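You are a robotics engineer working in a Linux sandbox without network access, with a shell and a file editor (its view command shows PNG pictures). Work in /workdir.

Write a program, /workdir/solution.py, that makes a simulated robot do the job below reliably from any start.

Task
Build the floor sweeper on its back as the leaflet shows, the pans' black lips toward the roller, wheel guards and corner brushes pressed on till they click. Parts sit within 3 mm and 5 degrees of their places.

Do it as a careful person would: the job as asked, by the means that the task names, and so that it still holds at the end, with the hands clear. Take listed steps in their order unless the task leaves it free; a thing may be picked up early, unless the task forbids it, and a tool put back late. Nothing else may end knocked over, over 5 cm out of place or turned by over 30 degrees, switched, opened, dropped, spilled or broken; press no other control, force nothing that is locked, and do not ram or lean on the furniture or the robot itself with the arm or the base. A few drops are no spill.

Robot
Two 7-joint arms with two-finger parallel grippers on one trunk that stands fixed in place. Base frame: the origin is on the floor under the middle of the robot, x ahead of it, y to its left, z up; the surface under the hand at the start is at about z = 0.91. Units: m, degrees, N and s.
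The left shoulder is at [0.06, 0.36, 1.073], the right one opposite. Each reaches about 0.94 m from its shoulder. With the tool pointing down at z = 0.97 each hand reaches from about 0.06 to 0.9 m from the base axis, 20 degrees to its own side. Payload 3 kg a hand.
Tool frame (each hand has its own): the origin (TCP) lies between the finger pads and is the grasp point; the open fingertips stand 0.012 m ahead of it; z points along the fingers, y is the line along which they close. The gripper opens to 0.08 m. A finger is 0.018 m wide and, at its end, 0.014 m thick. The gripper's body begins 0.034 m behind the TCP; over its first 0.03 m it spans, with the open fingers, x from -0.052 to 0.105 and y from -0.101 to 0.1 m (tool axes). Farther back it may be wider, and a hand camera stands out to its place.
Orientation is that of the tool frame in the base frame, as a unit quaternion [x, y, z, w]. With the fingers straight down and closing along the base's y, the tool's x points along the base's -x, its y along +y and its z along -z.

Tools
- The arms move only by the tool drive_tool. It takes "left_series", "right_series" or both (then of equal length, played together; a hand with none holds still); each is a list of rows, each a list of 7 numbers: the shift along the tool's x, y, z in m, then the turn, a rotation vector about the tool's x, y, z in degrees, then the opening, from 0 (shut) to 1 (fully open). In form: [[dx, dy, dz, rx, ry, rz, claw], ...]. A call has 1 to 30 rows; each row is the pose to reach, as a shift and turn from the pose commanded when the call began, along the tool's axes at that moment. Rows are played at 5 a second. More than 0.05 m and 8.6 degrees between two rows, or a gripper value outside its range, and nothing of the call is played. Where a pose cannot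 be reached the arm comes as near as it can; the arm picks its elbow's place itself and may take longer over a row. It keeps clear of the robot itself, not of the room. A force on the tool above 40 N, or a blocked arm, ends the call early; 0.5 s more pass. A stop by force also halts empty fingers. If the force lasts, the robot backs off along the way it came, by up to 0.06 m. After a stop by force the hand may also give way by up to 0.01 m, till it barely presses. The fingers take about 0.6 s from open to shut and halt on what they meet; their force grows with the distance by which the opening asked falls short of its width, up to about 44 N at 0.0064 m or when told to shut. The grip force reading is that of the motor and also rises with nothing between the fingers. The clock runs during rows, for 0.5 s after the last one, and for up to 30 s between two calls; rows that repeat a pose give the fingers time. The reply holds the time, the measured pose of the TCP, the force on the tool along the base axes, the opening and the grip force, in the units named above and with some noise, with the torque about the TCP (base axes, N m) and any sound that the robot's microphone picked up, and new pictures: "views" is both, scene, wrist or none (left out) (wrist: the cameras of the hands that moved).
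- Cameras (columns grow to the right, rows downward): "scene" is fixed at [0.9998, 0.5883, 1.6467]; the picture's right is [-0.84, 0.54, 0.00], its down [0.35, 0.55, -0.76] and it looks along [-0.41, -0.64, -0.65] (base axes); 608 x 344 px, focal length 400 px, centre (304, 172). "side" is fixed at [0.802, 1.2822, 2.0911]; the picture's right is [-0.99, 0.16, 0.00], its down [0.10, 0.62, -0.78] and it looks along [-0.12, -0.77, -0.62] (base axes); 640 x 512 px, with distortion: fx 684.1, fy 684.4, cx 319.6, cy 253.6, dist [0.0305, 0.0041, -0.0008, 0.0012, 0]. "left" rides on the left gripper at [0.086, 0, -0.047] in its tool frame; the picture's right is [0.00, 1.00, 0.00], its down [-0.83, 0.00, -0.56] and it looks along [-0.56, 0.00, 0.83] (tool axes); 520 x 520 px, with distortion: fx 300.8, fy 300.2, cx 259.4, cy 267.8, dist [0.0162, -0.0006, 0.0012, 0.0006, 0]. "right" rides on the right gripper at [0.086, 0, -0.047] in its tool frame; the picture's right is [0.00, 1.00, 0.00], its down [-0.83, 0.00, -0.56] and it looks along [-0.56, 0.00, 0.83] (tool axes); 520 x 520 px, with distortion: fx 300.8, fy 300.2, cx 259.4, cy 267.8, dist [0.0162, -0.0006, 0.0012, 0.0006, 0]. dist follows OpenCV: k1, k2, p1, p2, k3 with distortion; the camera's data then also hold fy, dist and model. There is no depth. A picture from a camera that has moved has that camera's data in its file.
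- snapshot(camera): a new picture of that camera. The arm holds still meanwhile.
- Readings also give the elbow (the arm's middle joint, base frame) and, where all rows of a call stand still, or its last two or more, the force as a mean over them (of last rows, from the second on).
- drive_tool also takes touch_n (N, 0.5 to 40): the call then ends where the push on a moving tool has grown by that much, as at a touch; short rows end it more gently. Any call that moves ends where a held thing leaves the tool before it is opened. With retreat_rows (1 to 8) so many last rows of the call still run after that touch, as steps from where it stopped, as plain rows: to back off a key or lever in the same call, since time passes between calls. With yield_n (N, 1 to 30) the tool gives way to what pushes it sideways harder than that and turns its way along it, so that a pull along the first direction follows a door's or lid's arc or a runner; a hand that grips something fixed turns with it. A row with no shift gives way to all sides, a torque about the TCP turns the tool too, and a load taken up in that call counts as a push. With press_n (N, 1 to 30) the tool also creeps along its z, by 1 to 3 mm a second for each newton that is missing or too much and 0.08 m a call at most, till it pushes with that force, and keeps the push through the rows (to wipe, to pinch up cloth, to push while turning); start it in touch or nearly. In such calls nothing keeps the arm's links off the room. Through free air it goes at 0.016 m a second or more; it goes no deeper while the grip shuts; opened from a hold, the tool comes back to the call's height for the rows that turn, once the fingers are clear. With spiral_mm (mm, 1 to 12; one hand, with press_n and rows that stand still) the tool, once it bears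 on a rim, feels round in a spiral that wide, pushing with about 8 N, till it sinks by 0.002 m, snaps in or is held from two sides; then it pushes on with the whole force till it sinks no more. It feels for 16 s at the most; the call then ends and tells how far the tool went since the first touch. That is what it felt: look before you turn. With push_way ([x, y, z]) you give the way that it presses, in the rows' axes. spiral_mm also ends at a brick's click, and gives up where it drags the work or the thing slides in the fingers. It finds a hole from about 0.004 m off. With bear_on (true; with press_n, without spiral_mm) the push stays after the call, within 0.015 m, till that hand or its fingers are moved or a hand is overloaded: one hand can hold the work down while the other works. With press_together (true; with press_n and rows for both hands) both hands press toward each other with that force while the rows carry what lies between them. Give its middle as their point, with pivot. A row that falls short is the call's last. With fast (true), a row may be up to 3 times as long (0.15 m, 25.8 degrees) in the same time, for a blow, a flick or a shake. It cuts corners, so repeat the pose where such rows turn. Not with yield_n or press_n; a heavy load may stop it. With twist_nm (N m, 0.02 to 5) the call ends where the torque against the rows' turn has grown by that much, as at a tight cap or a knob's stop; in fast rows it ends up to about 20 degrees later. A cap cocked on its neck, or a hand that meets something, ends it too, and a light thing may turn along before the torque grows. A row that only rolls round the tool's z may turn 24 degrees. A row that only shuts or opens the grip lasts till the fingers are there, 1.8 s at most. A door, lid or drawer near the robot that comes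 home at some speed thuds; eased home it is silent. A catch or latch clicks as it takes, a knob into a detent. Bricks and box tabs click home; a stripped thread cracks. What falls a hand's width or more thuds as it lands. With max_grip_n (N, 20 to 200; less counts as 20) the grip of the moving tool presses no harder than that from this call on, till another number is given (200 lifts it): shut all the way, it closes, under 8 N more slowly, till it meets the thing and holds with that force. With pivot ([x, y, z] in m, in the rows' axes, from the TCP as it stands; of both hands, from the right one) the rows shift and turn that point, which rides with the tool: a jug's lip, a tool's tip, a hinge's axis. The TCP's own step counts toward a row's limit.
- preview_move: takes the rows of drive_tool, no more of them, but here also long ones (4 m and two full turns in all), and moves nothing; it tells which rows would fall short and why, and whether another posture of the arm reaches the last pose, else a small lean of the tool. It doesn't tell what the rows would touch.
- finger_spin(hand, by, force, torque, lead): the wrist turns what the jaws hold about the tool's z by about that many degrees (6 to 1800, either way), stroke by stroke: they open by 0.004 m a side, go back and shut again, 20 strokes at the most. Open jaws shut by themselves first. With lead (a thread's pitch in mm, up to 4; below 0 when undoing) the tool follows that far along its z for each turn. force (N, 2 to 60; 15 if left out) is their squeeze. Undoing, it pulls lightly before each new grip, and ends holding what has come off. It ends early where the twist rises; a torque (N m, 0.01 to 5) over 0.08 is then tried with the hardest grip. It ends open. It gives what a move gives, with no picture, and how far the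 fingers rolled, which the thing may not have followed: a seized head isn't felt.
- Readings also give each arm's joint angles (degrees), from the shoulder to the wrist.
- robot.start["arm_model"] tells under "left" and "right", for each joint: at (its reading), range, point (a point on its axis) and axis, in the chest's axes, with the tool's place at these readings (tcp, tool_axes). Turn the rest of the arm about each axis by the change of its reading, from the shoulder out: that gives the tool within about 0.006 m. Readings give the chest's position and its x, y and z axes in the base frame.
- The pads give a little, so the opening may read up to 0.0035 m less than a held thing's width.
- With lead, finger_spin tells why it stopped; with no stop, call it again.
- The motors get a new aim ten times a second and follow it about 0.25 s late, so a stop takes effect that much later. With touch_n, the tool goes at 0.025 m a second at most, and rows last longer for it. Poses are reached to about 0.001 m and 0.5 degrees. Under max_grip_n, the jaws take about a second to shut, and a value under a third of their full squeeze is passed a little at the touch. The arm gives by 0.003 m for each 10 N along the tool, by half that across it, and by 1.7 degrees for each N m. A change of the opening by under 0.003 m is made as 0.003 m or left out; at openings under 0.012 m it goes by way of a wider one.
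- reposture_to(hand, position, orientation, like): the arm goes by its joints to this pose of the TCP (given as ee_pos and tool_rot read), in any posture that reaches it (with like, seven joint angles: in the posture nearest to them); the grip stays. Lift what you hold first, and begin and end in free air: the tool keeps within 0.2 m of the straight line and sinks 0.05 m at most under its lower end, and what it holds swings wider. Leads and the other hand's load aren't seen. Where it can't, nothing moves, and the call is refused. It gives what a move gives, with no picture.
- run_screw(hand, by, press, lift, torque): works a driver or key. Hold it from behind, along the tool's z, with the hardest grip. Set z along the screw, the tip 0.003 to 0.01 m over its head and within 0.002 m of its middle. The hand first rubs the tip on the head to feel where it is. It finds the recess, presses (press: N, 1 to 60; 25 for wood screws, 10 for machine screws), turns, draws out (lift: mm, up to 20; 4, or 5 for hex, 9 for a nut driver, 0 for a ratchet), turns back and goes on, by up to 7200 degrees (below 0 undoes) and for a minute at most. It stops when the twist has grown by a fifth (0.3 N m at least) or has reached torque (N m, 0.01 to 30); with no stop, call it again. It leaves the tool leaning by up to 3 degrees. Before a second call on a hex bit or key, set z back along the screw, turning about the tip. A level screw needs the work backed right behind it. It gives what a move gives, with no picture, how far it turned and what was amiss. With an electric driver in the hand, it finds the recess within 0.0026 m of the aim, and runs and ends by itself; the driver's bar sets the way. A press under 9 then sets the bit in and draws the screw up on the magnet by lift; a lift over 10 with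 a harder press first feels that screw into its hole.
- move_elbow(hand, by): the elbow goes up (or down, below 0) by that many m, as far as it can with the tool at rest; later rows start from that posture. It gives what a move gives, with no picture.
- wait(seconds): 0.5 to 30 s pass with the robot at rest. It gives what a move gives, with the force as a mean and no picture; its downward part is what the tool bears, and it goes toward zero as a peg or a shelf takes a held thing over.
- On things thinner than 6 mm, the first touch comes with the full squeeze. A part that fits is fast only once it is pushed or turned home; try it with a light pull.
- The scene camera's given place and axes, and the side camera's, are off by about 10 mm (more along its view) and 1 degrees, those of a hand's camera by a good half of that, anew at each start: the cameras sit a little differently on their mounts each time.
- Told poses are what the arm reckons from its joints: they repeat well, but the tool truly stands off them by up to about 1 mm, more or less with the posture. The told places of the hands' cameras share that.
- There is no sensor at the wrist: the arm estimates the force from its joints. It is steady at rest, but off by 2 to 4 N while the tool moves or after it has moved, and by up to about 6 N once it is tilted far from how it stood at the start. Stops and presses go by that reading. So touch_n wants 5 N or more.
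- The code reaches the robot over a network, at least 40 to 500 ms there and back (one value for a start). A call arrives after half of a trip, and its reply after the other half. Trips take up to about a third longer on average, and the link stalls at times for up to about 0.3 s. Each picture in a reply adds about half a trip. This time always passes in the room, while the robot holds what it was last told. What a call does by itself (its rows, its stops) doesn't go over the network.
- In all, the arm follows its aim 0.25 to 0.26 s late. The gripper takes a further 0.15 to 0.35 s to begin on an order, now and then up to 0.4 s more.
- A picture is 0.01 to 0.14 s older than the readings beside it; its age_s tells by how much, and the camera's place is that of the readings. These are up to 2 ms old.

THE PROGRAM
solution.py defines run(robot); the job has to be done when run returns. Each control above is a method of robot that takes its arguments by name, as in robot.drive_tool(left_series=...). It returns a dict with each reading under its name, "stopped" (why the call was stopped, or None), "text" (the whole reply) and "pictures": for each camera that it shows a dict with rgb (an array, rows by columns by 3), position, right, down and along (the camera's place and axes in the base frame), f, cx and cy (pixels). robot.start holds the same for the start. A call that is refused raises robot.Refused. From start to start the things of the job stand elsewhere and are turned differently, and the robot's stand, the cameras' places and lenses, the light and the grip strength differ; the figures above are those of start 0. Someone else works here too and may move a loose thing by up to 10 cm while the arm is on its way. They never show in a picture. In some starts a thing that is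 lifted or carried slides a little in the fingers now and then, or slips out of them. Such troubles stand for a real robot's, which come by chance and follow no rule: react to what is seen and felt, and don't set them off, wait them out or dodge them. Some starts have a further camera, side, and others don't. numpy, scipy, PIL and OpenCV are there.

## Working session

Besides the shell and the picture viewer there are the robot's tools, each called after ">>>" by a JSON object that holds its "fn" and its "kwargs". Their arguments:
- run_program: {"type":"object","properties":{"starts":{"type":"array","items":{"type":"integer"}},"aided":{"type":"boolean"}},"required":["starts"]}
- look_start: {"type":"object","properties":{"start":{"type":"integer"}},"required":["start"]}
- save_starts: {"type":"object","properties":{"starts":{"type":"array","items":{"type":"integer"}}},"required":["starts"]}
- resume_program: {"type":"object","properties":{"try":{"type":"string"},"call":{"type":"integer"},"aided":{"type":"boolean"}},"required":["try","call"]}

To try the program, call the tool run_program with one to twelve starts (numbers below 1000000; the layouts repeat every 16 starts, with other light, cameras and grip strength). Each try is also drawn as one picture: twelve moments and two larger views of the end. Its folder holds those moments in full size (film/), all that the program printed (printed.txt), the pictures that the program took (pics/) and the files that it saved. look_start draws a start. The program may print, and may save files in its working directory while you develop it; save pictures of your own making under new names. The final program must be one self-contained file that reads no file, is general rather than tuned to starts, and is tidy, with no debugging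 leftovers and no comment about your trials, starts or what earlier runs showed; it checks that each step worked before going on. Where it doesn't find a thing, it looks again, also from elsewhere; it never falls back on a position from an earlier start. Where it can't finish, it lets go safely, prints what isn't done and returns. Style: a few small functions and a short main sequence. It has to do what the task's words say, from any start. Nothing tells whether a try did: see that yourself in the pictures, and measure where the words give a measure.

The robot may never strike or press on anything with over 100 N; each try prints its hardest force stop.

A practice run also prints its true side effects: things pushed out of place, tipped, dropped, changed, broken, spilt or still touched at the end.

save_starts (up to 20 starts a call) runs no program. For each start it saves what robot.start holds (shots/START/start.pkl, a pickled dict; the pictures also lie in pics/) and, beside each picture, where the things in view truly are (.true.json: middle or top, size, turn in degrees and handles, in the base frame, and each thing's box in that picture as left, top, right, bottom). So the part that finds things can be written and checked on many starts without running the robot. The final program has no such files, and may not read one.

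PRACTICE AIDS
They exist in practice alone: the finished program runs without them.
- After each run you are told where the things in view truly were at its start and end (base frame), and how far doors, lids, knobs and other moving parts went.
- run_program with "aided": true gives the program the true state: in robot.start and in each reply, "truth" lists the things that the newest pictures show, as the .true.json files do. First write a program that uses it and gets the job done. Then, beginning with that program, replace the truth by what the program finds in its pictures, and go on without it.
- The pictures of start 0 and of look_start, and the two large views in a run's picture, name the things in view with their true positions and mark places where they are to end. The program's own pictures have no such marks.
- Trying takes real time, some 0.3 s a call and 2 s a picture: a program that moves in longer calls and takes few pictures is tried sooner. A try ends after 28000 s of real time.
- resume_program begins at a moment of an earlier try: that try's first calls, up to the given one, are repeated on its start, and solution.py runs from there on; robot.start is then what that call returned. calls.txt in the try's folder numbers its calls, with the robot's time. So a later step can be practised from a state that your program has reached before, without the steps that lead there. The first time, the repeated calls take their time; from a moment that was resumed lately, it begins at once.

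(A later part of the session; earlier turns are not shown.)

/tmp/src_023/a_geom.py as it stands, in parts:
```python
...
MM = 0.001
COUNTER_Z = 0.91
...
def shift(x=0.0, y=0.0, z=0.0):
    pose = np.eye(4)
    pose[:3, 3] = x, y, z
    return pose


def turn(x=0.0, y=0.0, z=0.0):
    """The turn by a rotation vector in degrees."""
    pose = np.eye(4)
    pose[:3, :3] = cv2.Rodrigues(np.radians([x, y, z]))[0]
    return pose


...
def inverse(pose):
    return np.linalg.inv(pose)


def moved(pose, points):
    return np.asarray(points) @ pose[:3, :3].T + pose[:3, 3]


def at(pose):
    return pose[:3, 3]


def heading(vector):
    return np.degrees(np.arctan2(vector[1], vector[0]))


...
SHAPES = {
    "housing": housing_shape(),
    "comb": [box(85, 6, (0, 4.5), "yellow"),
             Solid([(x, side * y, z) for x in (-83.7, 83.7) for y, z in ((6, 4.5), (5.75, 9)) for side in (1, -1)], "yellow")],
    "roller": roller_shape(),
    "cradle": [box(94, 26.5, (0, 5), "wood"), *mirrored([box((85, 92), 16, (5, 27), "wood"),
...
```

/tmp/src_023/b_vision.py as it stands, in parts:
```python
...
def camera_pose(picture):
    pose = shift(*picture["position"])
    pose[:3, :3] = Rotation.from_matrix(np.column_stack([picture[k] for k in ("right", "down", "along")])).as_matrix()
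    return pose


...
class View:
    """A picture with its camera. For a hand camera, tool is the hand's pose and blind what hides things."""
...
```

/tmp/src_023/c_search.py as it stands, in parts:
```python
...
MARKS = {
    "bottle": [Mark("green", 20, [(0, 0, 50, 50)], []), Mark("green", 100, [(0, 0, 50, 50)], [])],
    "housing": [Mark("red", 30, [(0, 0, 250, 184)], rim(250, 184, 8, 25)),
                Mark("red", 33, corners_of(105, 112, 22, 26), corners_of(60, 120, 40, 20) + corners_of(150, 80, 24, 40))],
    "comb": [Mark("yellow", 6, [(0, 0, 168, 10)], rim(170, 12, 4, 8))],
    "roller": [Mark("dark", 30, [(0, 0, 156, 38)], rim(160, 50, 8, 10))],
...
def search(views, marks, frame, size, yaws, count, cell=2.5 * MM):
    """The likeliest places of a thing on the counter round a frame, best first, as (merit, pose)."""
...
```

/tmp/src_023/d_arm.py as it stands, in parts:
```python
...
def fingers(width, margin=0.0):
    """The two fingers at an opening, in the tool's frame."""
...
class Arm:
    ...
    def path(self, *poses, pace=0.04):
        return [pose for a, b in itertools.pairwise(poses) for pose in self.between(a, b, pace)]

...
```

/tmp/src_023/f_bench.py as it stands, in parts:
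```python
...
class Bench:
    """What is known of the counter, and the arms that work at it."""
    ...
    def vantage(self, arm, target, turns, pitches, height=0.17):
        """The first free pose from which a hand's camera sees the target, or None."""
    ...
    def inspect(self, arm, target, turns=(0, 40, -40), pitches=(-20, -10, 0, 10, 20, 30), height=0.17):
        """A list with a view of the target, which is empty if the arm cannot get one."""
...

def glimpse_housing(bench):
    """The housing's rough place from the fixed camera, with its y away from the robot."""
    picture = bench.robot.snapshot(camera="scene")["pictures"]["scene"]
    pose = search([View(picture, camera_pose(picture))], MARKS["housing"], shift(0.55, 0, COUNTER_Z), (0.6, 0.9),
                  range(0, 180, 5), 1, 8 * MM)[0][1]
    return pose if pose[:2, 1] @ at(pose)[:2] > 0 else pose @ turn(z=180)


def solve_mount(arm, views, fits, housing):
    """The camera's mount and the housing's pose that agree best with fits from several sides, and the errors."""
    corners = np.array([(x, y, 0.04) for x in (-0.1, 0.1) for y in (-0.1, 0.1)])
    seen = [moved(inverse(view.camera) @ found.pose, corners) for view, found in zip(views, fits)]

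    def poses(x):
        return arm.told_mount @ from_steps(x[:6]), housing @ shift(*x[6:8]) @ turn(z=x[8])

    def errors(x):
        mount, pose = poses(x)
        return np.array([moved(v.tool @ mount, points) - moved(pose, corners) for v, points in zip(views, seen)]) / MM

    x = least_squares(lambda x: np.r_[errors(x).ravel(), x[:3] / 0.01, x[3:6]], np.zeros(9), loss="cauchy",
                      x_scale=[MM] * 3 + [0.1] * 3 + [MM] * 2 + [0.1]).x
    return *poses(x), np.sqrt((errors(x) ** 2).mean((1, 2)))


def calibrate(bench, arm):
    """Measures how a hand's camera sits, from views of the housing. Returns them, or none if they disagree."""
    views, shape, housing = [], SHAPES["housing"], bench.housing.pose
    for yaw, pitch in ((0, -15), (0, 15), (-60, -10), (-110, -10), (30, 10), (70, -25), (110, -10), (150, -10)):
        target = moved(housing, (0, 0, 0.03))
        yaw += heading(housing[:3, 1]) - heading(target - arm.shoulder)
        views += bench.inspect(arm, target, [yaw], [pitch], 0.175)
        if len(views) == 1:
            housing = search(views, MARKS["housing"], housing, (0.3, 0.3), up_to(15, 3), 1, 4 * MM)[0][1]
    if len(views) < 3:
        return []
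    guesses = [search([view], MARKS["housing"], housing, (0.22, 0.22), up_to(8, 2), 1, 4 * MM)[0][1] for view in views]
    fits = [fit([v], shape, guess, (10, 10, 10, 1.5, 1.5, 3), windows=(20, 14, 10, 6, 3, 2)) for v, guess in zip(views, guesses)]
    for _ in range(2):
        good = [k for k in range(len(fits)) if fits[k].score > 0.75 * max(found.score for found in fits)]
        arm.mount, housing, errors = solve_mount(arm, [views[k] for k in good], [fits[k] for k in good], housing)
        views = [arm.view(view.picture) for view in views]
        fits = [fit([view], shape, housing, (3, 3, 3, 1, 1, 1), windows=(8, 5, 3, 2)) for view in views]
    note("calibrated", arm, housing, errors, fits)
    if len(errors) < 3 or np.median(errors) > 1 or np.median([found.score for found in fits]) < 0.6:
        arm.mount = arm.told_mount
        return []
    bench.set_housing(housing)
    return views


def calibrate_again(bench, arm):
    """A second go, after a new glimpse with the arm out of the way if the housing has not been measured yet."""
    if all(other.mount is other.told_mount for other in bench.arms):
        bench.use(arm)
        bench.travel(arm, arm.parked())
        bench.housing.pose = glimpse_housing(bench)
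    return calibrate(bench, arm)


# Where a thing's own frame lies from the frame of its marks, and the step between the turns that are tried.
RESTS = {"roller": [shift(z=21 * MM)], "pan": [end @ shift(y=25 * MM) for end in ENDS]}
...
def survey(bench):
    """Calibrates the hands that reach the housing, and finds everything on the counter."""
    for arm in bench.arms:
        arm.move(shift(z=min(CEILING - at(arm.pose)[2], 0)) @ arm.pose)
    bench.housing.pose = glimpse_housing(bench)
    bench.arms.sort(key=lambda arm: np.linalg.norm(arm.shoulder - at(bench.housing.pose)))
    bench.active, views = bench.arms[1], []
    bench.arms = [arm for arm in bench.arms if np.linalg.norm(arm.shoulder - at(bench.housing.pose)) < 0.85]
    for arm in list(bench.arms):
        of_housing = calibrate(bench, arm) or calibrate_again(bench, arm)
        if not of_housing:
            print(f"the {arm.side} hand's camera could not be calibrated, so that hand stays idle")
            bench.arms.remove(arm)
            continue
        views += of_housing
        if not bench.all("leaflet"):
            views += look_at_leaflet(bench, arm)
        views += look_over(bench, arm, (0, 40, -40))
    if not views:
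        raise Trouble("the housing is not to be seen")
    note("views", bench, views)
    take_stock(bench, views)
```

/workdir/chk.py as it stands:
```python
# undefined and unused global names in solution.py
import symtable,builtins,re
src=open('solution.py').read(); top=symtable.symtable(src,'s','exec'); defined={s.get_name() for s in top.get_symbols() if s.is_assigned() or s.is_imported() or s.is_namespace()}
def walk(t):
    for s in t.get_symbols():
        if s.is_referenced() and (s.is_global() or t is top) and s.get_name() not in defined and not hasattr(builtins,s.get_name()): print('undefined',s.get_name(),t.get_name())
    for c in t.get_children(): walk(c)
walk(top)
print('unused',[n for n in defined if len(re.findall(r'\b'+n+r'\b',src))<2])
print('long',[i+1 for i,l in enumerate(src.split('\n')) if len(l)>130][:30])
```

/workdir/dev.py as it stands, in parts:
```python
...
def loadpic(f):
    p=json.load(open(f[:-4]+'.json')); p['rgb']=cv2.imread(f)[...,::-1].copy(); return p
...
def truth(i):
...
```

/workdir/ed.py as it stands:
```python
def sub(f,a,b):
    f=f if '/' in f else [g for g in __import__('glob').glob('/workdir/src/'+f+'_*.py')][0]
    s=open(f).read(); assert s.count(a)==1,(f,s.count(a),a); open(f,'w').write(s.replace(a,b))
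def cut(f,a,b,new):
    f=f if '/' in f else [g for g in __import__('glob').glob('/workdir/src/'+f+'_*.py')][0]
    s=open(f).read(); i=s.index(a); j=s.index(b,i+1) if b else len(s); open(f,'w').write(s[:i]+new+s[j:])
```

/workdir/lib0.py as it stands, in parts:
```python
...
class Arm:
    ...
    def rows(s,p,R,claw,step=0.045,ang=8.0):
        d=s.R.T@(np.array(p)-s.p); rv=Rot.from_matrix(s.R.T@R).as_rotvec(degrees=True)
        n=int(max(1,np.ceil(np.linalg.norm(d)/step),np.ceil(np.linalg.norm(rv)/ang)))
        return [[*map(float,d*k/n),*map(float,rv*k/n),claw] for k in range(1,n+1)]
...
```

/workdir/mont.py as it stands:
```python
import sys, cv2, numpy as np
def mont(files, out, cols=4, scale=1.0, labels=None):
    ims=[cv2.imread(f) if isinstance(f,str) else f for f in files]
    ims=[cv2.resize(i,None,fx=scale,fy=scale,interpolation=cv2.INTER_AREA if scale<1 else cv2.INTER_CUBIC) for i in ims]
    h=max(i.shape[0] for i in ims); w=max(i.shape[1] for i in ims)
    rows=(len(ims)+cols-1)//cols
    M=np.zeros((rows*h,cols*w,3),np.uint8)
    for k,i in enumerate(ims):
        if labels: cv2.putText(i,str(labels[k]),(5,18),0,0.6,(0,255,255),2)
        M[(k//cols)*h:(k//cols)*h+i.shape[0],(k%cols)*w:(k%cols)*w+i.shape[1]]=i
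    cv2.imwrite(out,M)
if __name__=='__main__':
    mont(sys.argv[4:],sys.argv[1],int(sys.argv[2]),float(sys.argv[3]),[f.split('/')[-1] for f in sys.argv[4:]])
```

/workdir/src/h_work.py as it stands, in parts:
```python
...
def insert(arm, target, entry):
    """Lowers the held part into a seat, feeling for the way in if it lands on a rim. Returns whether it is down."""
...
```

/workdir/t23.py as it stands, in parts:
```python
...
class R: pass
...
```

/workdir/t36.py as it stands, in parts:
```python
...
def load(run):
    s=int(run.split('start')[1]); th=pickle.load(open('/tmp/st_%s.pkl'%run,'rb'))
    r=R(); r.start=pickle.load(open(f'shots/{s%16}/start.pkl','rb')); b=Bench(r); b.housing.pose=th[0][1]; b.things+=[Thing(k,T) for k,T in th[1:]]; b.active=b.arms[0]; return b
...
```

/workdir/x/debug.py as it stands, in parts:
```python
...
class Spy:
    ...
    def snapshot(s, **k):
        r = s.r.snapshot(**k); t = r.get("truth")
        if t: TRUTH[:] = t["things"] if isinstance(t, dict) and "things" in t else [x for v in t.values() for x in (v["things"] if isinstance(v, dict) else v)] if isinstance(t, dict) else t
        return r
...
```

```bash
cd /workdir && sed -n 120,240p src/b_vision.py; cat src/g_fallen.py; cat t23.py | head -40
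```

```text
    keep = (reach_on > distance - 0.7 * MM) & (reach_beside > distance - 4 * MM) & (behind != "vague") & ~flush
    keep &= np.array([s is not None for s in signatures], bool)
    return Outline(points[keep], along[keep], outward[keep], np.array([s for s, k in zip(signatures, keep) if k]).reshape(-1, 4))


def in_picture(view, edges, pose):
    """The pixels of edges at a pose, and the ways along them and out across them."""
    pixels, ahead, beside = (view.project(moved(pose, edges.points + way * 0.1 * MM))[0]
                             for way in (0, edges.along, edges.outward))
    along = unit(ahead - pixels)
    across = along[:, ::-1] * [1, -1]
    return pixels, along, across * np.sign((across * (beside - pixels)).sum(1))[:, None]


def contrast(inner, outer, signatures):
    """How far the colour falls from inside an edge to outside it, in the way that is expected there."""
    fall = ((inner - outer) * signatures[..., :3]).sum(-1)
    return np.where(signatures[..., 3] > 0, abs(fall), fall)


def differ(inner, outer, signatures):
    """How surely the broad colours on the two sides of edges differ as expected, and not by shading alone."""
    mix = signatures[..., :3] - signatures[..., :3].mean(-1, keepdims=True)
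    a, b = ((colour * mix).sum(-1) / (colour.sum(-1) + 0.3) for colour in (inner, outer))
    hue = ramp((a - b + 0.015) / (np.maximum(abs(a), abs(b)) + 0.015), 0.3, 0.5)
    return hue * ramp(contrast(inner, outer, signatures) / (inner + outer + 0.3).mean(-1), 0, 0.02)


def share(found, edges):
    """The share of the edges that were found, where those along y weigh as much as all others."""
    weights = np.c_[edges.along[:, 1] ** 2, 1 - edges.along[:, 1] ** 2]
    return np.sqrt(((found @ weights + 0.15) / (weights.sum(0) + 0.5)).prod(-1))


def find_edges(view, edges, pose, window):
    """Looks across each expected edge: the pixel found, the way across it, and how clear it is."""
    pixels, along, across = in_picture(view, edges, pose)
    steps = np.arange(-window - 7, window + 8)
    line = pixels[:, None] + steps[None, :, None] * across[:, None]
    colours = sum(sample(view.image, line + k * along[:, None]) for k in (-1.5, 0, 1.5)) / 3
    broad, signatures = uniform_filter1d(colours, 5, axis=1), edges.signatures[:, None]
    fall = contrast(colours[:, 5:-7], colours[:, 7:-5], signatures)
    clarity = fall[:, 1:-1] / (colours[:, 7:-7].mean(2) + 0.15)
    clarity = np.clip(clarity, 0, 0.4) * (fall[:, 1:-1] >= np.maximum(fall[:, :-2], fall[:, 2:]))
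    real = differ(broad[:, 3:-11], broad[:, 11:-3], signatures)
    rows, best = np.arange(len(pixels)), (real * np.sqrt(clarity) * np.exp(-(steps[7:-7] / (window + 1)) ** 2)).argmax(1)
    before, top, after = fall[rows, best], fall[rows, best + 1], fall[rows, best + 2]
    offset = best - window + np.clip(0.5 * (before - after) / np.minimum(before - 2 * top + after, -1e-6), -1, 1)
    return pixels + offset[:, None] * across, across, (real * ramp(clarity, 0.02, 0.08))[rows, best]


def misses(view, edges, pose, found, across):
    """How many pixels the edges that were found lie from those at a pose, and how a step of the pose moves these."""
    relative = inverse(view.camera) @ pose
    local = moved(relative, edges.points)
    pull = np.c_[across, -(across * local[:, :2]).sum(1) / local[:, 2]] * view.focal[0] / local[:, 2:] @ relative[:3, :3]
    miss = ((found - view.project(moved(pose, edges.points))[0]) * across).sum(1)
    return miss, np.c_[pull, np.radians(np.cross(edges.points, pull))]


def joined(rows):
    return [np.concatenate(column) for column in zip(*rows)]


def fit(views, solids, guess, doubt, others=(), windows=(12, 8, 5, 3, 2)):
    """Fits a shape to the edges in views. Doubt is the guess's, in mm and degrees along its own axes."""
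    pose, doubt = guess, np.r_[np.array(doubt[:3]) * MM, doubt[3:]]
    for window in windows:
        seen = [(view, edges) for view in views if len((edges := outline(view, solids, pose, others)).points) >= 8]
        if not seen:
            return Fit(guess, 0.0)
        found = [find_edges(view, edges, pose, window) for view, edges in seen]
        clarity = joined(found)[2]
        for scale in (window, window / 2, window / 4, window / 4):
            miss, slopes = joined(misses(*entry, pose, *lines[:2]) for entry, lines in zip(seen, found))
            weight = clarity / (1 + (miss / scale) ** 2) ** 2 / (1 + scale)
            normal = slopes.T @ (slopes * weight[:, None]) + np.diag(doubt ** -2)
            back = to_steps(inverse(pose) @ guess) / doubt ** 2
            pose = pose @ from_steps(np.linalg.solve(normal, slopes.T @ (weight * miss) + back))
    return Fit(pose, share(clarity * (abs(miss) < 1.5), Outline(*joined(edges for _, edges in seen))))


def grid(x=(0,), y=(0,), z=(0,), roll=(0,), pitch=(0,), yaw=(0,)):
    """All poses that these shifts in mm and turns in degrees combine to."""
    steps = np.array(list(itertools.product(x, y, z, roll, pitch, yaw)), float)
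    poses = np.tile(np.eye(4), (len(steps), 1, 1))
    poses[:, :3, :3], poses[:, :3, 3] = Rotation.from_rotvec(steps[:, 3:], degrees=True).as_matrix(), steps[:, :3] * MM
    return poses


def rate(view, solids, guess, trials, others=(), count=150):
    """For trial poses round a guess: about what share of a shape's edges the view shows, and where these lie."""
    edges = outline(view, solids, guess, others)
    if len(edges.points) < 8:
        return np.zeros(len(trials)), np.zeros((len(trials), 1))
    edges = Outline(*(rows[::len(rows) // count + 1] for rows in edges))
    across = in_picture(view, edges, guess)[2]

    def rate_some(poses):
        pixels, inside = view.project(edges.points @ poses[:, :3, :3].swapaxes(1, 2) + poses[:, None, :3, 3])
        inner, outer = (sample(view.image, pixels + side * across) for side in (-3, 3))
        clarity = ramp(contrast(inner, outer, edges.signatures) / (inner + outer + 0.3).mean(2), 0.015, 0.06)
        return share(inside * clarity * differ(inner, outer, edges.signatures), edges), (pixels * across).sum(2)

    return joined(rate_some(trials[k:k + 100]) for k in range(0, len(trials), 100))


def hunt(view, solids, guess, trials, doubt, others=(), count=3):
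    """Fits a shape from a guess, and from those trial poses round it at which the view shows most of its edges."""
    fits = [fit([view], solids, guess, doubt, others, (8, 5, 3, 2))]
    merits, offsets = rate(view, solids, guess, trials, others)
    for _ in range(count):
        best = merits.argmax()
        if merits[best] > 0:
            fits.append(fit([view], solids, trials[best], doubt, others, (6, 4, 3, 2)))
            merits[((offsets - offsets[best]) ** 2).mean(1) < 16] = 0
    return max(fits, key=lambda found: found.score)


# ---------------------------------------------------------------- parts that have fallen

# How a fallen part can lie: its turns about the upright, its pitches, the sets of rolls between which it topples,
# and the roll from which it surely settles the right way up.
Tumble = namedtuple("Tumble", "yaws pitches rolls steady")
TUMBLES = {
    "comb": Tumble(up_to(42, 3), up_to(42, 3), [[-30, 0, 30], [90], [180], [270]], 40),
    "roller": Tumble(up_to(60, 4), up_to(32, 4), [[0]], 180),
    "pan": Tumble(up_to(40, 4), up_to(32, 4), [up_to(30, 7.5), [80, 90, 100], [145, 160], [205, 220], [260, 270, 280]], 35),
    "wheel": Tumble(range(0, 360, 15), [0], [[0], [20, 30, 40], [50, 58, 66], [75, 85]], 0),
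    "guard": Tumble(up_to(40, 4), up_to(40, 8), [up_to(20, 4)], 45),
    "brush": Tumble(range(0, 360, 15), [0], [[0, 12, 24], [65, 77, 90], [135, 150], [170]], 25),
}
ASKEW = (4, 4, 4, 6, 4, 4)
AROUND = grid(x=up_to(3, 3), y=up_to(9, 1.5), z=up_to(6, 2), pitch=up_to(3, 3), yaw=up_to(4, 2))


def points_of(kind):
    """Points on a part's edges, from its middle; and that middle."""
    points = np.vstack([rows for solid in SHAPES[kind] for rows in (solid.corners, solid.edges[:, :3])])
    middle = (points.min(0) + points.max(0)) / 2
    return points - middle, middle


def below(part):
    return moved(part.pose, points_of(part.kind)[1]) * (1, 1, 0) + (0, 0, COUNTER_Z)


def roll_of(pose):
    return heading((pose[2, 2], pose[2, 1]))


def is_level(pose):
    return pose[2, 2] > 0.9995


def is_toppled(part):
    return part.kind not in ("roller", "guard") and abs(roll_of(part.pose)) > 35


def resting(relief, kind, spots, turns):
    """For each spot on the counter, the pose in which a part lies lowest over it with one of these turns."""
    points, middle = points_of(kind)
    points = (points - 2 * MM * np.sign(points))[::len(points) // 120 + 1]
    heights = np.array([relief.rest(spots, moved(pose, points)) for pose in turns])
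    poses = turns[heights.argmin(0)]
    poses[:, :3, 3] = spots + np.outer(heights.min(0) + 2 * MM, (0, 0, 1))
    return poses @ shift(*-middle)


def likely_rests(views, relief, part, centre, rolls):
    """A few different poses round a spot, with these rolls, in which the views seem to show a part."""
    tumble, steps, found = TUMBLES[part.kind], grid(x=up_to(54, 3), y=up_to(54, 3))[:, :3, 3], []
    spots = centre + steps[np.linalg.norm(steps, axis=1) < 0.055]
    for yaw in heading(part.pose[:3, 0]) + np.array(tumble.yaws):
        turns = np.array([turn(z=yaw) @ turn(y=pitch) @ turn(x=roll) for pitch in tumble.pitches for roll in rolls])
        trials = resting(relief, part.kind, spots, turns)
        usual = shift(*centre + (0, 0, 0.03)) @ turns[len(turns) // 2] @ shift(*-points_of(part.kind)[1])
        merits = sum(rate(view, SHAPES[part.kind], usual, trials, count=80)[0] for view in views)
        found += [(merits[k], trials[k]) for k in np.argsort(-merits)[:30]]
    note("coarse", rolls, found)
    rests = []
    for _, pose in sorted(found, key=first, reverse=True):
        if len(rests) < 6 and all(np.linalg.norm(gap(part.kind, pose, other), axis=1).max() > 0.009 for other in rests):
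            rests.append(pose)
    return rests


def credit(found):
    """A fit's score, with a little more for lying upright and level."""
    return found.score * (1 + 0.08 * found.pose[2, 2] + 0.05 * is_level(found.pose))


def find_fallen(bench, views, part, centre):
    """The best fit of a part in a free seat, or in any way in which it could lie round a spot."""
    kind, relief, others, soft = part.kind, bench.relief(), bench.solids(), [copy.copy(view) for view in views]
    for view in soft:
        view.image = blurred(view.image, 1.5)

    def fitted(guess, doubt, windows):
        pose, score = fit(views, SHAPES[kind], guess, doubt_of(kind, doubt), others, windows)
        return Fit(pose, score * min(sum(shown(view, kind, pose) for view in views) / 2, 1))

    guesses = [pose for rolls in TUMBLES[kind].rolls for pose in likely_rests(soft, relief, part, centre, rolls)]
    guesses += [bench.housing.pose @ seat for seat in free_seats(bench, kind)]
    fits = [fitted(guess, FLAT if is_level(guess) else ASKEW, (8, 5, 3, 2)) for guess in guesses]
    best = max(fits, key=credit)
    for _ in range(2 if kind != "brush" and best.score > 0.25 else 0):
        trials = best.pose @ AROUND
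        merits = sum(rate(view, SHAPES[kind], best.pose, trials, others, 80)[0] for view in views)
        best = max(best, fitted(trials[merits.argmax()], ASKEW, (5, 3, 2)), key=credit)
    note("fallen", bench, views, part, centre, [best] + fits)
    return best


def closings(part):
    """Directions in a fallen part's frame along which the fingers may close on it, and their costs."""
    if KINDS[part.kind].ends is LONG:
        return [(across, 0) for across in np.eye(3)[1:]]
    axis = np.eye(3)[1 if part.kind == "wheel" else 2]
    return ([(turn(*axis * a)[:3, 0], abs(a) / 25) for a in up_to(50, 25)]
            + [(turn(z=a)[:3, 0] @ part.pose[:3, :3], 4) for a in range(0, 180, 30)])


def rescues(part):
    """Ways to hold a part as it lies, as (width, the tool's poses in its frame, their costs)."""
    (points, middle), is_long = points_of(part.kind), KINDS[part.kind].ends is LONG
    ways = np.array(list(itertools.product((0, 40, -40) if is_long else (0,), (0, 3, 6), up_to(30, 5), (0, 180))))
    for across, cost in closings(part):
        frame, along, width = shift(*middle), unit(np.cross(across, part.pose[2, :3])), np.ptp(points @ across) / MM
        frame[:3, :3] = np.column_stack([along, across, np.cross(along, across)])
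        height = (points @ frame[:3, 2]).max() + 3 * MM if is_long else 0
        poses = np.array([frame @ shift(x * MM, 0, height + z * MM) @ turn(y=lean) @ turn(z=end) @ DOWN
                          for x, z, lean, end in ways])
        slant = abs(ways[:, 2]) / 10 if is_long else np.degrees(np.arccos(np.clip(-poses[:, 2, 2], -1, 1))) / 5
        camera_under = poses[:, 2, 0] < -0.3
        if opening_for(width) <= OPEN:
            yield width, poses, cost + abs(ways[:, 0]) / 40 + ways[:, 1] / 4 + slant + 4 * camera_under


def plan_rescue(bench, part):
    """The best arm and grasp to take a part that cannot go to a seat from where it lies."""
    best, relief = NO_PLAN, bench.relief(part)
    for (width, holds, costs), arm in itertools.product(rescues(part), bench.arms):
        poses = part.pose @ holds
        costs = costs + staleness(part, arm, poses) + 0.7 * (arm is not bench.active)
        cost, index = easiest(arm, poses, costs, best.cost, jaws_skin(opening_for(width)), relief)
        if cost < best.cost:
            best = Plan(cost, arm, part, width, np.eye(4), holds[index])
    return best


def plan_release(bench, arm):
    """A pose for the held part over a free spot of the counter, as upright and as low as the hand allows."""
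    part, relief, hand = arm.load, bench.relief(), np.vstack([HAND_SKIN, jaws_skin(round(arm.width, 3))])
    (points, middle), best = points_of(part.kind), (np.inf, arm.origin)
    rolls = [roll for roll in up_to(100, 10) if abs(roll) < 0.8 * abs(roll_of(arm.origin))] + [roll_of(arm.origin)]
    ground = grid(x=up_to(points[:, 0].max() / MM + 10, 6), y=up_to(points[:, 1].max() / MM + 20, 6))[:, :3, 3]
    for place, yaw in itertools.product(bench.housing.pose @ grid(x=up_to(270, 30), y=range(-50, 220, 20)), range(0, 360, 30)):
        place = place @ turn(z=yaw)
        cost = np.linalg.norm(at(place) - below(part)) / 0.1 + min(-relief.room(place, ground)[1] / MM, 5)
        for left in rolls if cost < best[0] else ():
            pose = place @ turn(x=left) @ shift(*-middle)
            tool = pose @ inverse(arm.held)
            rise = shift(z=max(5 * MM - relief.room(tool, hand)[1], -relief.room(pose, points + middle)[0]))
            drop = moved(rise @ pose, points + middle)[:, 2].min() - COUNTER_Z
            total = cost + drop / (8 * MM) + (arm.wrist(rise @ tool)[1] / 100) ** 2
            total += (left / 40) ** 2 + 8 * ramp(abs(left) - TUMBLES[part.kind].steady, 0, 20)
            if total < best[0] and tool[2, 2] < -0.5 and arm.reaches(rise @ tool) and arm.reaches(raised(arm, rise @ tool)):
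                best = total, rise @ pose
    return best[1]
from dev import *
import sys,dev; dev.note=lambda *a:None
class R: pass
def state(run):
    s=int(run.split('start')[1]); f=sorted(glob.glob(f'runs/{run}/k*survey.pkl'))[-1]; th=pickle.load(open(f,'rb'))['things']
    r=R(); r.start=pickle.load(open(f'shots/{s%16}/start.pkl','rb')); b=Bench(r); b.housing.pose=th[0][1]; b.things+=[Thing(k,T) for k,T in th[1:]]; return b
if __name__=='__main__':
    b=state('017_start21'); H=b.housing.pose; c=b.all('comb')[0]
    for t in b.things: print(t.kind,fmt(inverse(H)@t.pose)) if t.kind in('comb','leaflet','bottle','roller') else 0
    for drop in ([],['bottle'],['leaflet'],['roller','cradle'],['bottle','leaflet']):
        rel=b.relief(c,*[t for t in b.things if t.kind in drop])
        for tg in (KINDS['comb'].seats,LEDGES):
            P=plan(b,c,tg,rel); print(drop,len(tg),round(P.cost,1),P.arm and (P.arm.side,fmt(P.grasp),fmt(P.twin)))
    fs=sorted(glob.glob('runs/017_start21/k*survey.pkl'))[:26]; ims=[]
    for f in fs:
        v=loadk(f)
        if v.project(at(b.all('bottle')[0].pose)+(0,0,.05))[1]:
            im=draw(v,[])
            for t in b.all('bottle')+b.all('leaflet'):
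                for p in v.project(moved(t.pose,SHAPES[t.kind][0].edges[:,:3]))[0]: cv2.circle(im,tuple(int(q) for q in np.clip(p,-999,999)),1,(255,0,255),-1)
            ims.append(im)
    mont(ims[:4],'v/a.png',4,1)
```

```bash
cd /workdir && export OMP_NUM_THREADS=1 && cat > t43.py <<'EOF'
from dev import *
import sys,os
def err(p,T): return int(np.linalg.norm((at(p)-at(T))[:2])*1000), int((heading(p[:3,0])-heading(T[:3,0])+90)%180-90)
def hv(f):
    p=loadpic(f); cam=camera_pose(p); 
    mount=shift(0.086,0,-0.047); mount[:3,:3]=Rotation.from_matrix(np.column_stack([(0,1,0),(-.83,0,-.56),(-.56,0,.83)])).as_matrix()
    tool=cam@inverse(mount); return View(p,cam,tool,[(fingers(0.08,8),tool)])
seen=set(); rows=[]
for d in sorted(glob.glob('/workdir/runs/0*_start*'),reverse=True):
    s=int(d.split('start')[-1]); hand=sorted(glob.glob(d+'/pics/0[012][0-9]_left.png')+glob.glob(d+'/pics/0[012][0-9]_right.png'))
    hand=[h for h in hand if '/000_' not in h]
    if s in seen or len(hand)<3 or int(d.split('/')[-1][:3])<17 or not os.path.exists(d+'/pics/000_scene.png') or d.split('/')[-1][:3] in('021','025','026','027'): continue
    seen.add(s)
    if s%int(sys.argv[2])!=int(sys.argv[1]): continue
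    T=truth(s)['housing'][0]; vs=[hv(f) for f in hand[:3]]; t=time.time()
    r=[search(vs[:n],MARKS['housing'],shift(0.03,-0.02)@T@turn(z=41),(0.3,0.3),range(0,180,3),1,4*MM)[0] for n in (1,2,3)]
    e=[err(p,T) for m,p in r]; rows.append((s,e,[m for m,p in r]))
    print(s,e,np.round([m for m,p in r],2),'%.1f'%(time.time()-t),flush=True)
EOF
nproc; for k in 0 1 2 3; do (timeout 560 python3 -u t43.py $k 4 > /tmp/t43_$k.txt 2>&1 &) ; done; sleep 100; cat /tmp/t43_*.txt
```

```text
1
140 [(2, -1), (2, -1), (2, -1)] [0.62 0.78 0.79] 20.3
136 [(10, 2), (5, -1), (5, -1)] [0.57 0.65 0.73] 21.5
132 [(5, -1), (8, -1), (5, -1)] [0.66 0.76 0.78] 22.0
112 [(6, -1), (3, -1), (3, -1)] [0.61 0.81 0.8 ] 21.0
137 [(3, -1), (1, 2), (1, 2)] [0.6  0.78 0.79] 21.4
133 [(4, 2), (8, -1), (5, 2)] [0.61 0.79 0.78] 21.9
129 [(7, -1), (3, -1), (1, -1)] [0.61 0.72 0.75] 21.7
117 [(10, -1), (10, -1), (10, -1)] [0.63 0.8  0.79] 21.2
138 [(7, -1), (8, -1), (7, -1)] [0.67 0.81 0.81] 21.5
134 [(5, -1), (4, -1), (0, -1)] [0.62 0.73 0.75] 21.8
130 [(8, 2), (5, -1), (5, -1)] [0.59 0.76 0.77] 23.0
122 [(2, -1), (3, -1), (3, -1)] [0.62 0.68 0.67] 20.8
139 [(2, -1), (4, -1), (4, -1)] [0.58 0.71 0.73] 20.5
135 [(20, -1), (7, -1), (7, -1)] [0.5  0.59 0.56] 21.2
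131 [(8, 2), (6, -1), (4, -1)] [0.56 0.81 0.79] 22.8
115 [(9, -1), (9, -1), (9, -1)] [0.61 0.8  0.76] 21.3
```

```bash
cd /workdir && export OMP_NUM_THREADS=1 && sleep 200; cat /tmp/t43_*.txt | sort -n | awk '{print}' | head -80; pgrep -f t43.py
```

```text
42 [(5, -1), (7, -1), (2, -1)] [0.65 0.7  0.7 ] 21.5
46 [(3, 2), (1, 2), (1, 2)] [0.65 0.78 0.79] 22.4
48 [(9, -1), (3, -1), (3, -1)] [0.61 0.82 0.82] 21.6
52 [(6, -1), (2, -1), (2, -1)] [0.59 0.8  0.78] 22.2
53 [(1, 2), (3, -1), (1, -1)] [0.61 0.79 0.77] 21.7
54 [(0, -1), (0, -1), (0, -1)] [0.69 0.72 0.78] 21.2
55 [(10, -1), (2, -1), (1, -1)] [0.52 0.74 0.75] 22.0
56 [(7, -1), (7, -1), (7, -1)] [0.61 0.78 0.8 ] 21.9
59 [(16, -1), (10, -1), (7, -1)] [0.56 0.76 0.74] 21.7
60 [(9, 2), (6, 2), (5, -1)] [0.53 0.64 0.69] 21.1
61 [(9, -1), (5, -1), (5, -1)] [0.6  0.78 0.81] 21.9
64 [(7, -1), (7, -1), (7, -1)] [0.62 0.8  0.79] 21.7
65 [(12, -1), (9, -1), (11, -1)] [0.6  0.82 0.77] 21.9
66 [(3, -1), (2, -1), (2, -1)] [0.69 0.72 0.71] 21.0
67 [(4, -1), (0, -1), (0, -1)] [0.61 0.8  0.81] 21.1
69 [(13, -1), (4, -1), (1, -1)] [0.56 0.67 0.68] 21.8
71 [(3, -1), (2, -1), (2, -1)] [0.62 0.79 0.79] 21.0
74 [(3, -1), (4, -1), (2, -1)] [0.63 0.84 0.84] 21.8
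75 [(4, -1), (4, -1), (1, -1)] [0.65 0.81 0.8 ] 21.8
76 [(2, -1), (5, -1), (6, -1)] [0.65 0.78 0.79] 22.5
77 [(0, -1), (3, -1), (3, -1)] [0.62 0.72 0.73] 21.1
80 [(12, -1), (12, -1), (7, -1)] [0.62 0.78 0.73] 23.4
81 [(7, -1), (3, -1), (7, -1)] [0.6  0.82 0.8 ] 22.5
82 [(3, -1), (2, -1), (2, -1)] [0.72 0.69 0.69] 22.9
83 [(13, -4), (4, -1), (4, -1)] [0.59 0.75 0.75] 22.4
85 [(9, -1), (8, -1), (5, -1)] [0.59 0.81 0.82] 22.9
87 [(2, 2), (1, 2), (1, 2)] [0.61 0.78 0.8 ] 23.5
90 [(5, -1), (1, -1), (1, -1)] [0.62 0.83 0.81] 22.9
91 [(4, -1), (2, -1), (2, -1)] [0.62 0.79 0.81] 22.6
92 [(14, -1), (8, 2), (6, -1)] [0.58 0.73 0.75] 22.6
100 [(10, -1), (5, -1), (2, -1)] [0.58 0.77 0.76] 22.1
101 [(18, -1), (12, -1), (4, 2)] [0.5  0.72 0.69] 21.9
102 [(4, -1), (5, -1), (3, -1)] [0.76 0.73 0.73] 21.9
103 [(7, -1), (6, -1), (5, -1)] [0.54 0.74 0.72] 22.3
104 [(5, -1), (5, -1), (5, -1)] [0.67 0.75 0.76] 22.4
105 [(13, -1), (13, -1), (9, -1)] [0.65 0.83 0.79] 22.5
106 [(1, -4), (7, -1), (6, -1)] [0.59 0.75 0.78] 21.9
107 [(12, -1), (8, -1), (8, -1)] [0.59 0.79 0.73] 21.1
108 [(3, -1), (6, -1), (5, 2)] [0.57 0.62 0.67] 21.3
109 [(20, -1), (6, -1), (6, -1)] [0.55 0.73 0.7 ] 22.3
110 [(10, -1), (2, -1), (2, -1)] [0.59 0.75 0.75] 21.1
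111 [(13, -1), (9, -1), (7, -1)] [0.57 0.8  0.76] 21.7
112 [(6, -1), (3, -1), (3, -1)] [0.61 0.81 0.8 ] 21.0
113 [(18, -4), (7, -1), (7, -1)] [0.56 0.72 0.69] 21.4
114 [(10, -1), (10, -1), (6, -1)] [0.51 0.68 0.65] 21.2
115 [(9, -1), (9, -1), (9, -1)] [0.61 0.8  0.76] 21.3
117 [(10, -1), (10, -1), (10, -1)] [0.63 0.8  0.79] 21.2
122 [(2, -1), (3, -1), (3, -1)] [0.62 0.68 0.67] 20.8
129 [(7, -1), (3, -1), (1, -1)] [0.61 0.72 0.75] 21.7
130 [(8, 2), (5, -1), (5, -1)] [0.59 0.76 0.77] 23.0
131 [(8, 2), (6, -1), (4, -1)] [0.56 0.81 0.79] 22.8
132 [(5, -1), (8, -1), (5, -1)] [0.66 0.76 0.78] 22.0
133 [(4, 2), (8, -1), (5, 2)] [0.61 0.79 0.78] 21.9
134 [(5, -1), (4, -1), (0, -1)] [0.62 0.73 0.75] 21.8
135 [(20, -1), (7, -1), (7, -1)] [0.5  0.59 0.56] 21.2
136 [(10, 2), (5, -1), (5, -1)] [0.57 0.65 0.73] 21.5
137 [(3, -1), (1, 2), (1, 2)] [0.6  0.78 0.79] 21.4
138 [(7, -1), (8, -1), (7, -1)] [0.67 0.81 0.81] 21.5
139 [(2, -1), (4, -1), (4, -1)] [0.58 0.71 0.73] 20.5
140 [(2, -1), (2, -1), (2, -1)] [0.62 0.78 0.79] 20.3
26564
26566
26567
26569
26571
26573
26574
26575
```

```bash
cd /workdir && export OMP_NUM_THREADS=1 && cat > t44.py <<'EOF'
from t23 import *
C=((0, -15), (0, 15), (-60, -10), (-110, -10), (30, 10), (70, -25), (110, -10), (150, -10))
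X=((0,30),(-30,25),(30,30),(60,20),(-60,20),(60,35),(90,20),(-30,5),(45,-5),(90,5),(-90,20))
for i in range(16):
    r=R(); r.start=pickle.load(open(f'shots/{i}/start.pkl','rb')); b=Bench(r); H=truth(i)['housing'][0]
    if H[:2,1]@at(H)[:2]<0: H=H@turn(z=180)
    b.housing.pose=H; t=moved(H,(0,0,.03))
    for arm in b.arms:
        d=np.linalg.norm(arm.shoulder-at(H))
        f=lambda L:''.join('x' if b.vantage(arm,t,[y+heading(H[:3,1])-heading(t-arm.shoulder)],[p],0.175) is not None else '.' for y,p in L)
        print(i,arm.side,'%.2f'%d,f(C),f(X))
EOF
python3 -u t44.py
```

```text
0 left 0.76 .xxxx.x. xxxxxxxxxx.
0 right 0.67 xx.xx.xx xxxx.xxxxx.
1 left 0.67 xxxxxxx. xxxxxxxxxxx
1 right 0.74 xx.xx.xx x.xx.xx.xx.
2 left 0.72 .xxxx.x. xxxxxxxxxxx
2 right 0.72 xx.xx.xx x.xx.xxxxx.
3 left 0.70 xxxxxxx. xxxxxxxxxxx
3 right 0.70 xx.xx.xx x.xx.xx.xx.
4 left 0.44 xxxxxxx. .x.xxxxxxxx
4 right 0.93 ........ ..xx.x.....
5 left 0.66 xxxxxxx. xxxxxxxxxxx
5 right 0.65 xx.xx.xx x.xx.xx.xx.
6 left 0.75 .xxxx.x. xxxxxxxxxx.
6 right 0.80 .x.xx... x.xx.xx..x.
7 left 0.63 xxxxxxx. xxxxxxxxxxx
7 right 0.74 xx.xx..x x.xx.xx.xx.
8 left 0.70 xxxxx.x. xxxxxxxxxxx
8 right 0.76 xx.xx..x x.xx.xx.xx.
9 left 0.65 xxxxxxx. xxxxxxxxxxx
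9 right 0.78 x..xx... ..xx.xx..x.
10 left 0.70 xxxxx.x. xxxxxxxxxxx
10 right 0.71 xx.xx.xx x.xx.xx.xx.
11 left 0.63 xxxxxxx. xxxxxxxxxxx
11 right 0.73 xx.xx.xx x.xx.xx.xx.
12 left 0.44 xxxxxxx. .x.xxxxxxxx
12 right 0.92 ........ ..xx.x.....
13 left 0.65 xxxxxxx. xxxxxxxxxxx
13 right 0.69 xx.xx.xx x.xx.xx.xx.
14 left 0.69 xxxxxxx. xxxxxxxxxxx
14 right 0.71 xx.xx.xx x.xx.xx.xx.
15 left 0.67 xxxxxxx. xxxxxxxxxxx
15 right 0.74 xx.xx..x x.xx.xx.xx.
```

```bash
cd /workdir && pkill -f t43.py; export OMP_NUM_THREADS=1 && cat > /tmp/e1.py <<'EOF'
import sys; sys.path.insert(0,'/workdir')
from ed import *
cut('f','def glimpse_housing(bench):','def solve_mount(','''# Turns and leans of the hand for views of the housing; the spare ones serve where few of the others can be reached.
ROUND_HOUSING = [(0, -15), (0, 15), (-60, -10), (-110, -10), (30, 10), (70, -25), (110, -10), (150, -10)]
SPARE_VIEWS = [(60, 20), (90, 5), (-60, 20)]


def spot_housing(view, frame, size, cell):
    """How surely a view shows the housing round a frame, and its rough pose, with its y away from the robot."""
    merit, pose = search([view], MARKS["housing"], frame, size, range(0, 180, 3), 1, cell)[0]
    return merit, pose if pose[:2, 1] @ at(pose)[:2] > 0 else pose @ turn(z=180)


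def glimpse_housing(bench):
    """A first guess at the housing's pose, from the fixed camera."""
    picture = bench.robot.snapshot(camera="scene")["pictures"]["scene"]
    return spot_housing(View(picture, camera_pose(picture)), shift(0.55, 0, COUNTER_Z), (0.6, 0.9), 8 * MM)[1]


def circle_housing(bench, arm):
    """Views of the housing from several sides, and its rough pose. Guesses anew while the hand's camera sees none."""
    views, housing = [], bench.housing.pose
    for yaw, pitch in ROUND_HOUSING + SPARE_VIEWS:
        if (yaw, pitch) in SPARE_VIEWS and len(views) > 4:
            break
        target = moved(housing, (0, 0, 0.03))
        yaw += heading(housing[:3, 1]) - heading(target - arm.shoulder)
        for view in bench.inspect(arm, target, [yaw], [pitch], 0.175):
            if not views:
                merit, housing = spot_housing(view, housing, (0.3, 0.3), 4 * MM)
            if merit > 0.3:
                views.append(view)
            else:
                housing = glimpse_housing(bench)
    return views, housing


''')
cut('f','    views, shape, housing = [], SHAPES["housing"], bench.housing.pose\n    for yaw, pitch in ((0, -15)','    if len(views) < 3:','''    (views, housing), shape = circle_housing(bench, arm), SHAPES["housing"]
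''')
cut('f','def calibrate_again(bench, arm):','# Where a thing\'s own frame lies','')
sub('f','calibrate(bench, arm) or calibrate_again(bench, arm)','calibrate(bench, arm) or calibrate(bench, arm)')
EOF
python3 /tmp/e1.py && sed -n 95,185p src/f_bench.py; cat ed.py
```

```text
                return pose
        return None

    def inspect(self, arm, target, turns=(0, 40, -40), pitches=(-20, -10, 0, 10, 20, 30), height=0.17):
        """A list with a view of the target, which is empty if the arm cannot get one."""
        pose = self.vantage(arm, target, turns, pitches, height)
        if pose is None:
            return []
        self.use(arm)
        self.travel(arm, pose)
        return [arm.look()]


# ---------------------------------------------------------------- the first look round

# Turns and leans of the hand for views of the housing; the spare ones serve where few of the others can be reached.
ROUND_HOUSING = [(0, -15), (0, 15), (-60, -10), (-110, -10), (30, 10), (70, -25), (110, -10), (150, -10)]
SPARE_VIEWS = [(60, 20), (90, 5), (-60, 20)]


def spot_housing(view, frame, size, cell):
    """How surely a view shows the housing round a frame, and its rough pose, with its y away from the robot."""
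    merit, pose = search([view], MARKS["housing"], frame, size, range(0, 180, 3), 1, cell)[0]
    return merit, pose if pose[:2, 1] @ at(pose)[:2] > 0 else pose @ turn(z=180)


def glimpse_housing(bench):
    """A first guess at the housing's pose, from the fixed camera."""
    picture = bench.robot.snapshot(camera="scene")["pictures"]["scene"]
    return spot_housing(View(picture, camera_pose(picture)), shift(0.55, 0, COUNTER_Z), (0.6, 0.9), 8 * MM)[1]


def circle_housing(bench, arm):
    """Views of the housing from several sides, and its rough pose. Guesses anew while the hand's camera sees none."""
    views, housing = [], bench.housing.pose
    for yaw, pitch in ROUND_HOUSING + SPARE_VIEWS:
        if (yaw, pitch) in SPARE_VIEWS and len(views) > 4:
            break
        target = moved(housing, (0, 0, 0.03))
        yaw += heading(housing[:3, 1]) - heading(target - arm.shoulder)
        for view in bench.inspect(arm, target, [yaw], [pitch], 0.175):
            if not views:
                merit, housing = spot_housing(view, housing, (0.3, 0.3), 4 * MM)
            if merit > 0.3:
                views.append(view)
            else:
                housing = glimpse_housing(bench)
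    return views, housing


def solve_mount(arm, views, fits, housing):
    """The camera's mount and the housing's pose that agree best with fits from several sides, and the errors."""
    corners = np.array([(x, y, 0.04) for x in (-0.1, 0.1) for y in (-0.1, 0.1)])
    seen = [moved(inverse(view.camera) @ found.pose, corners) for view, found in zip(views, fits)]

    def poses(x):
        return arm.told_mount @ from_steps(x[:6]), housing @ shift(*x[6:8]) @ turn(z=x[8])

    def errors(x):
        mount, pose = poses(x)
        return np.array([moved(v.tool @ mount, points) - moved(pose, corners) for v, points in zip(views, seen)]) / MM

    x = least_squares(lambda x: np.r_[errors(x).ravel(), x[:3] / 0.01, x[3:6]], np.zeros(9), loss="cauchy",
                      x_scale=[MM] * 3 + [0.1] * 3 + [MM] * 2 + [0.1]).x
    return *poses(x), np.sqrt((errors(x) ** 2).mean((1, 2)))


def calibrate(bench, arm):
    """Measures how a hand's camera sits, from views of the housing. Returns them, or none if they disagree."""
    (views, housing), shape = circle_housing(bench, arm), SHAPES["housing"]
    if len(views) < 3:
        return []
    guesses = [search([view], MARKS["housing"], housing, (0.22, 0.22), up_to(8, 2), 1, 4 * MM)[0][1] for view in views]
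    fits = [fit([v], shape, guess, (10, 10, 10, 1.5, 1.5, 3), windows=(20, 14, 10, 6, 3, 2)) for v, guess in zip(views, guesses)]
    for _ in range(2):
        good = [k for k in range(len(fits)) if fits[k].score > 0.75 * max(found.score for found in fits)]
        arm.mount, housing, errors = solve_mount(arm, [views[k] for k in good], [fits[k] for k in good], housing)
        views = [arm.view(view.picture) for view in views]
        fits = [fit([view], shape, housing, (3, 3, 3, 1, 1, 1), windows=(8, 5, 3, 2)) for view in views]
    note("calibrated", arm, housing, errors, fits)
    if len(errors) < 3 or np.median(errors) > 1 or np.median([found.score for found in fits]) < 0.6:
        arm.mount = arm.told_mount
        return []
    bench.set_housing(housing)
    return views


# Where a thing's own frame lies from the frame of its marks, and the step between the turns that are tried.
RESTS = {"roller": [shift(z=21 * MM)], "pan": [end @ shift(y=25 * MM) for end in ENDS]}
YAW_STEPS = {"comb": 3, "pan": 3, "rack": 4, "cradle": 4, "guard": 5, "roller": 6, "brush": 180}
HOLDERS = {"rack": [("wheel", place) for place in seats((-114, -38, 38, 114), [0], 32)], "cradle": [("roller", shift(z=30 * MM))]}
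def sub(f,a,b):
    f=f if '/' in f else [g for g in __import__('glob').glob('/workdir/src/'+f+'_*.py')][0]
    s=open(f).read(); assert s.count(a)==1,(f,s.count(a),a); open(f,'w').write(s.replace(a,b))
def cut(f,a,b,new):
    f=f if '/' in f else [g for g in __import__('glob').glob('/workdir/src/'+f+'_*.py')][0]
    s=open(f).read(); i=s.index(a); j=s.index(b,i+1) if b else len(s); open(f,'w').write(s[:i]+new+s[j:])
```

```bash
cd /workdir && ls /tmp/st_*.pkl; cat runs/028_start133/printed.txt; ls runs/028_start133 | head; cat x/res129.py; cat build.sh final.sh; ls x
```

```text
/tmp/st_018_start37.pkl
/tmp/st_020_start69.pkl
looking again: the comb is not where it was
looking again: no hand gets at the comb
looking again: no hand gets at the comb
looking again: no hand gets at the comb
looking again: no hand gets at the comb
looking again: no hand gets at the comb
looking again: no hand gets at the comb
looking again: no hand gets at the comb
looking again: no hand gets at the comb
looking again: no hand gets at the comb
not done: comb, roller, pan, wheel, guard, brush
calls.txt
film
film.png
pics
printed.txt
solution.py


_build = build
def build(bench):
    seat = KINDS["comb"].seats[0]
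    bench.things = [t for t in bench.things if t.kind != "comb"]
    bench.things.append(Thing("comb", bench.housing.pose @ seat, seat))
    for k in ("pan", "wheel", "guard", "brush"): KINDS_.pop(k)
    for _ in range(3):
        if not bench.all("roller"):
            bench.things.append(Thing("roller", bench.all("cradle")[0].pose @ shift(z=0.03)))
        bench.mislay(bench.all("roller")[0])
        look_again(bench, "roller", 0)
        pickle.dump([(t.kind, t.pose, t.fell) for t in bench.things], open("bench%d.pkl" % _, "wb"))
        try:
            way = choose(bench, "roller"); note("wouldplan", way.cost, way.twin, way.grasp, way.nudge)
        except Trouble as t: say("would fail", t)
    _build(bench)
KINDS_ = dict(KINDS)
def unfinished(bench):
    return [kind for kind in KINDS_ if free_seats(bench, kind)]
def run(robot):
    s = Spy(robot); s.start = dict(robot.start)
    s.start["pictures"] = {c: robot.snapshot(camera=c)["pictures"][c] for c in ("left", "right")}
    if "arm_model" not in s.start: s.start["arm_model"] = pickle.load(open("/workdir/shots/1/start.pkl", "rb"))["arm_model"]
    _run(s)
#!/bin/bash
# build.sh [extra files]: joins the modules into solution.py
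cd /workdir; cat src/[a-y]_*.py "$@" > solution.py; python3 -m py_compile solution.py; wc -l solution.py
#!/bin/bash
# joins the modules into solution.py without the debug hooks
cd /workdir; cat src/[a-y]_*.py | grep -v '^ *note(' > solution.py; python3 -m py_compile solution.py; wc -l solution.py; python3 chk.py
grep -n 'note(\|say(\|open(\|truth\|pickle' solution.py
debug.py
drop.py
hand.py
prec.py
res129.py
survey.py
touch.py
unw.py
```

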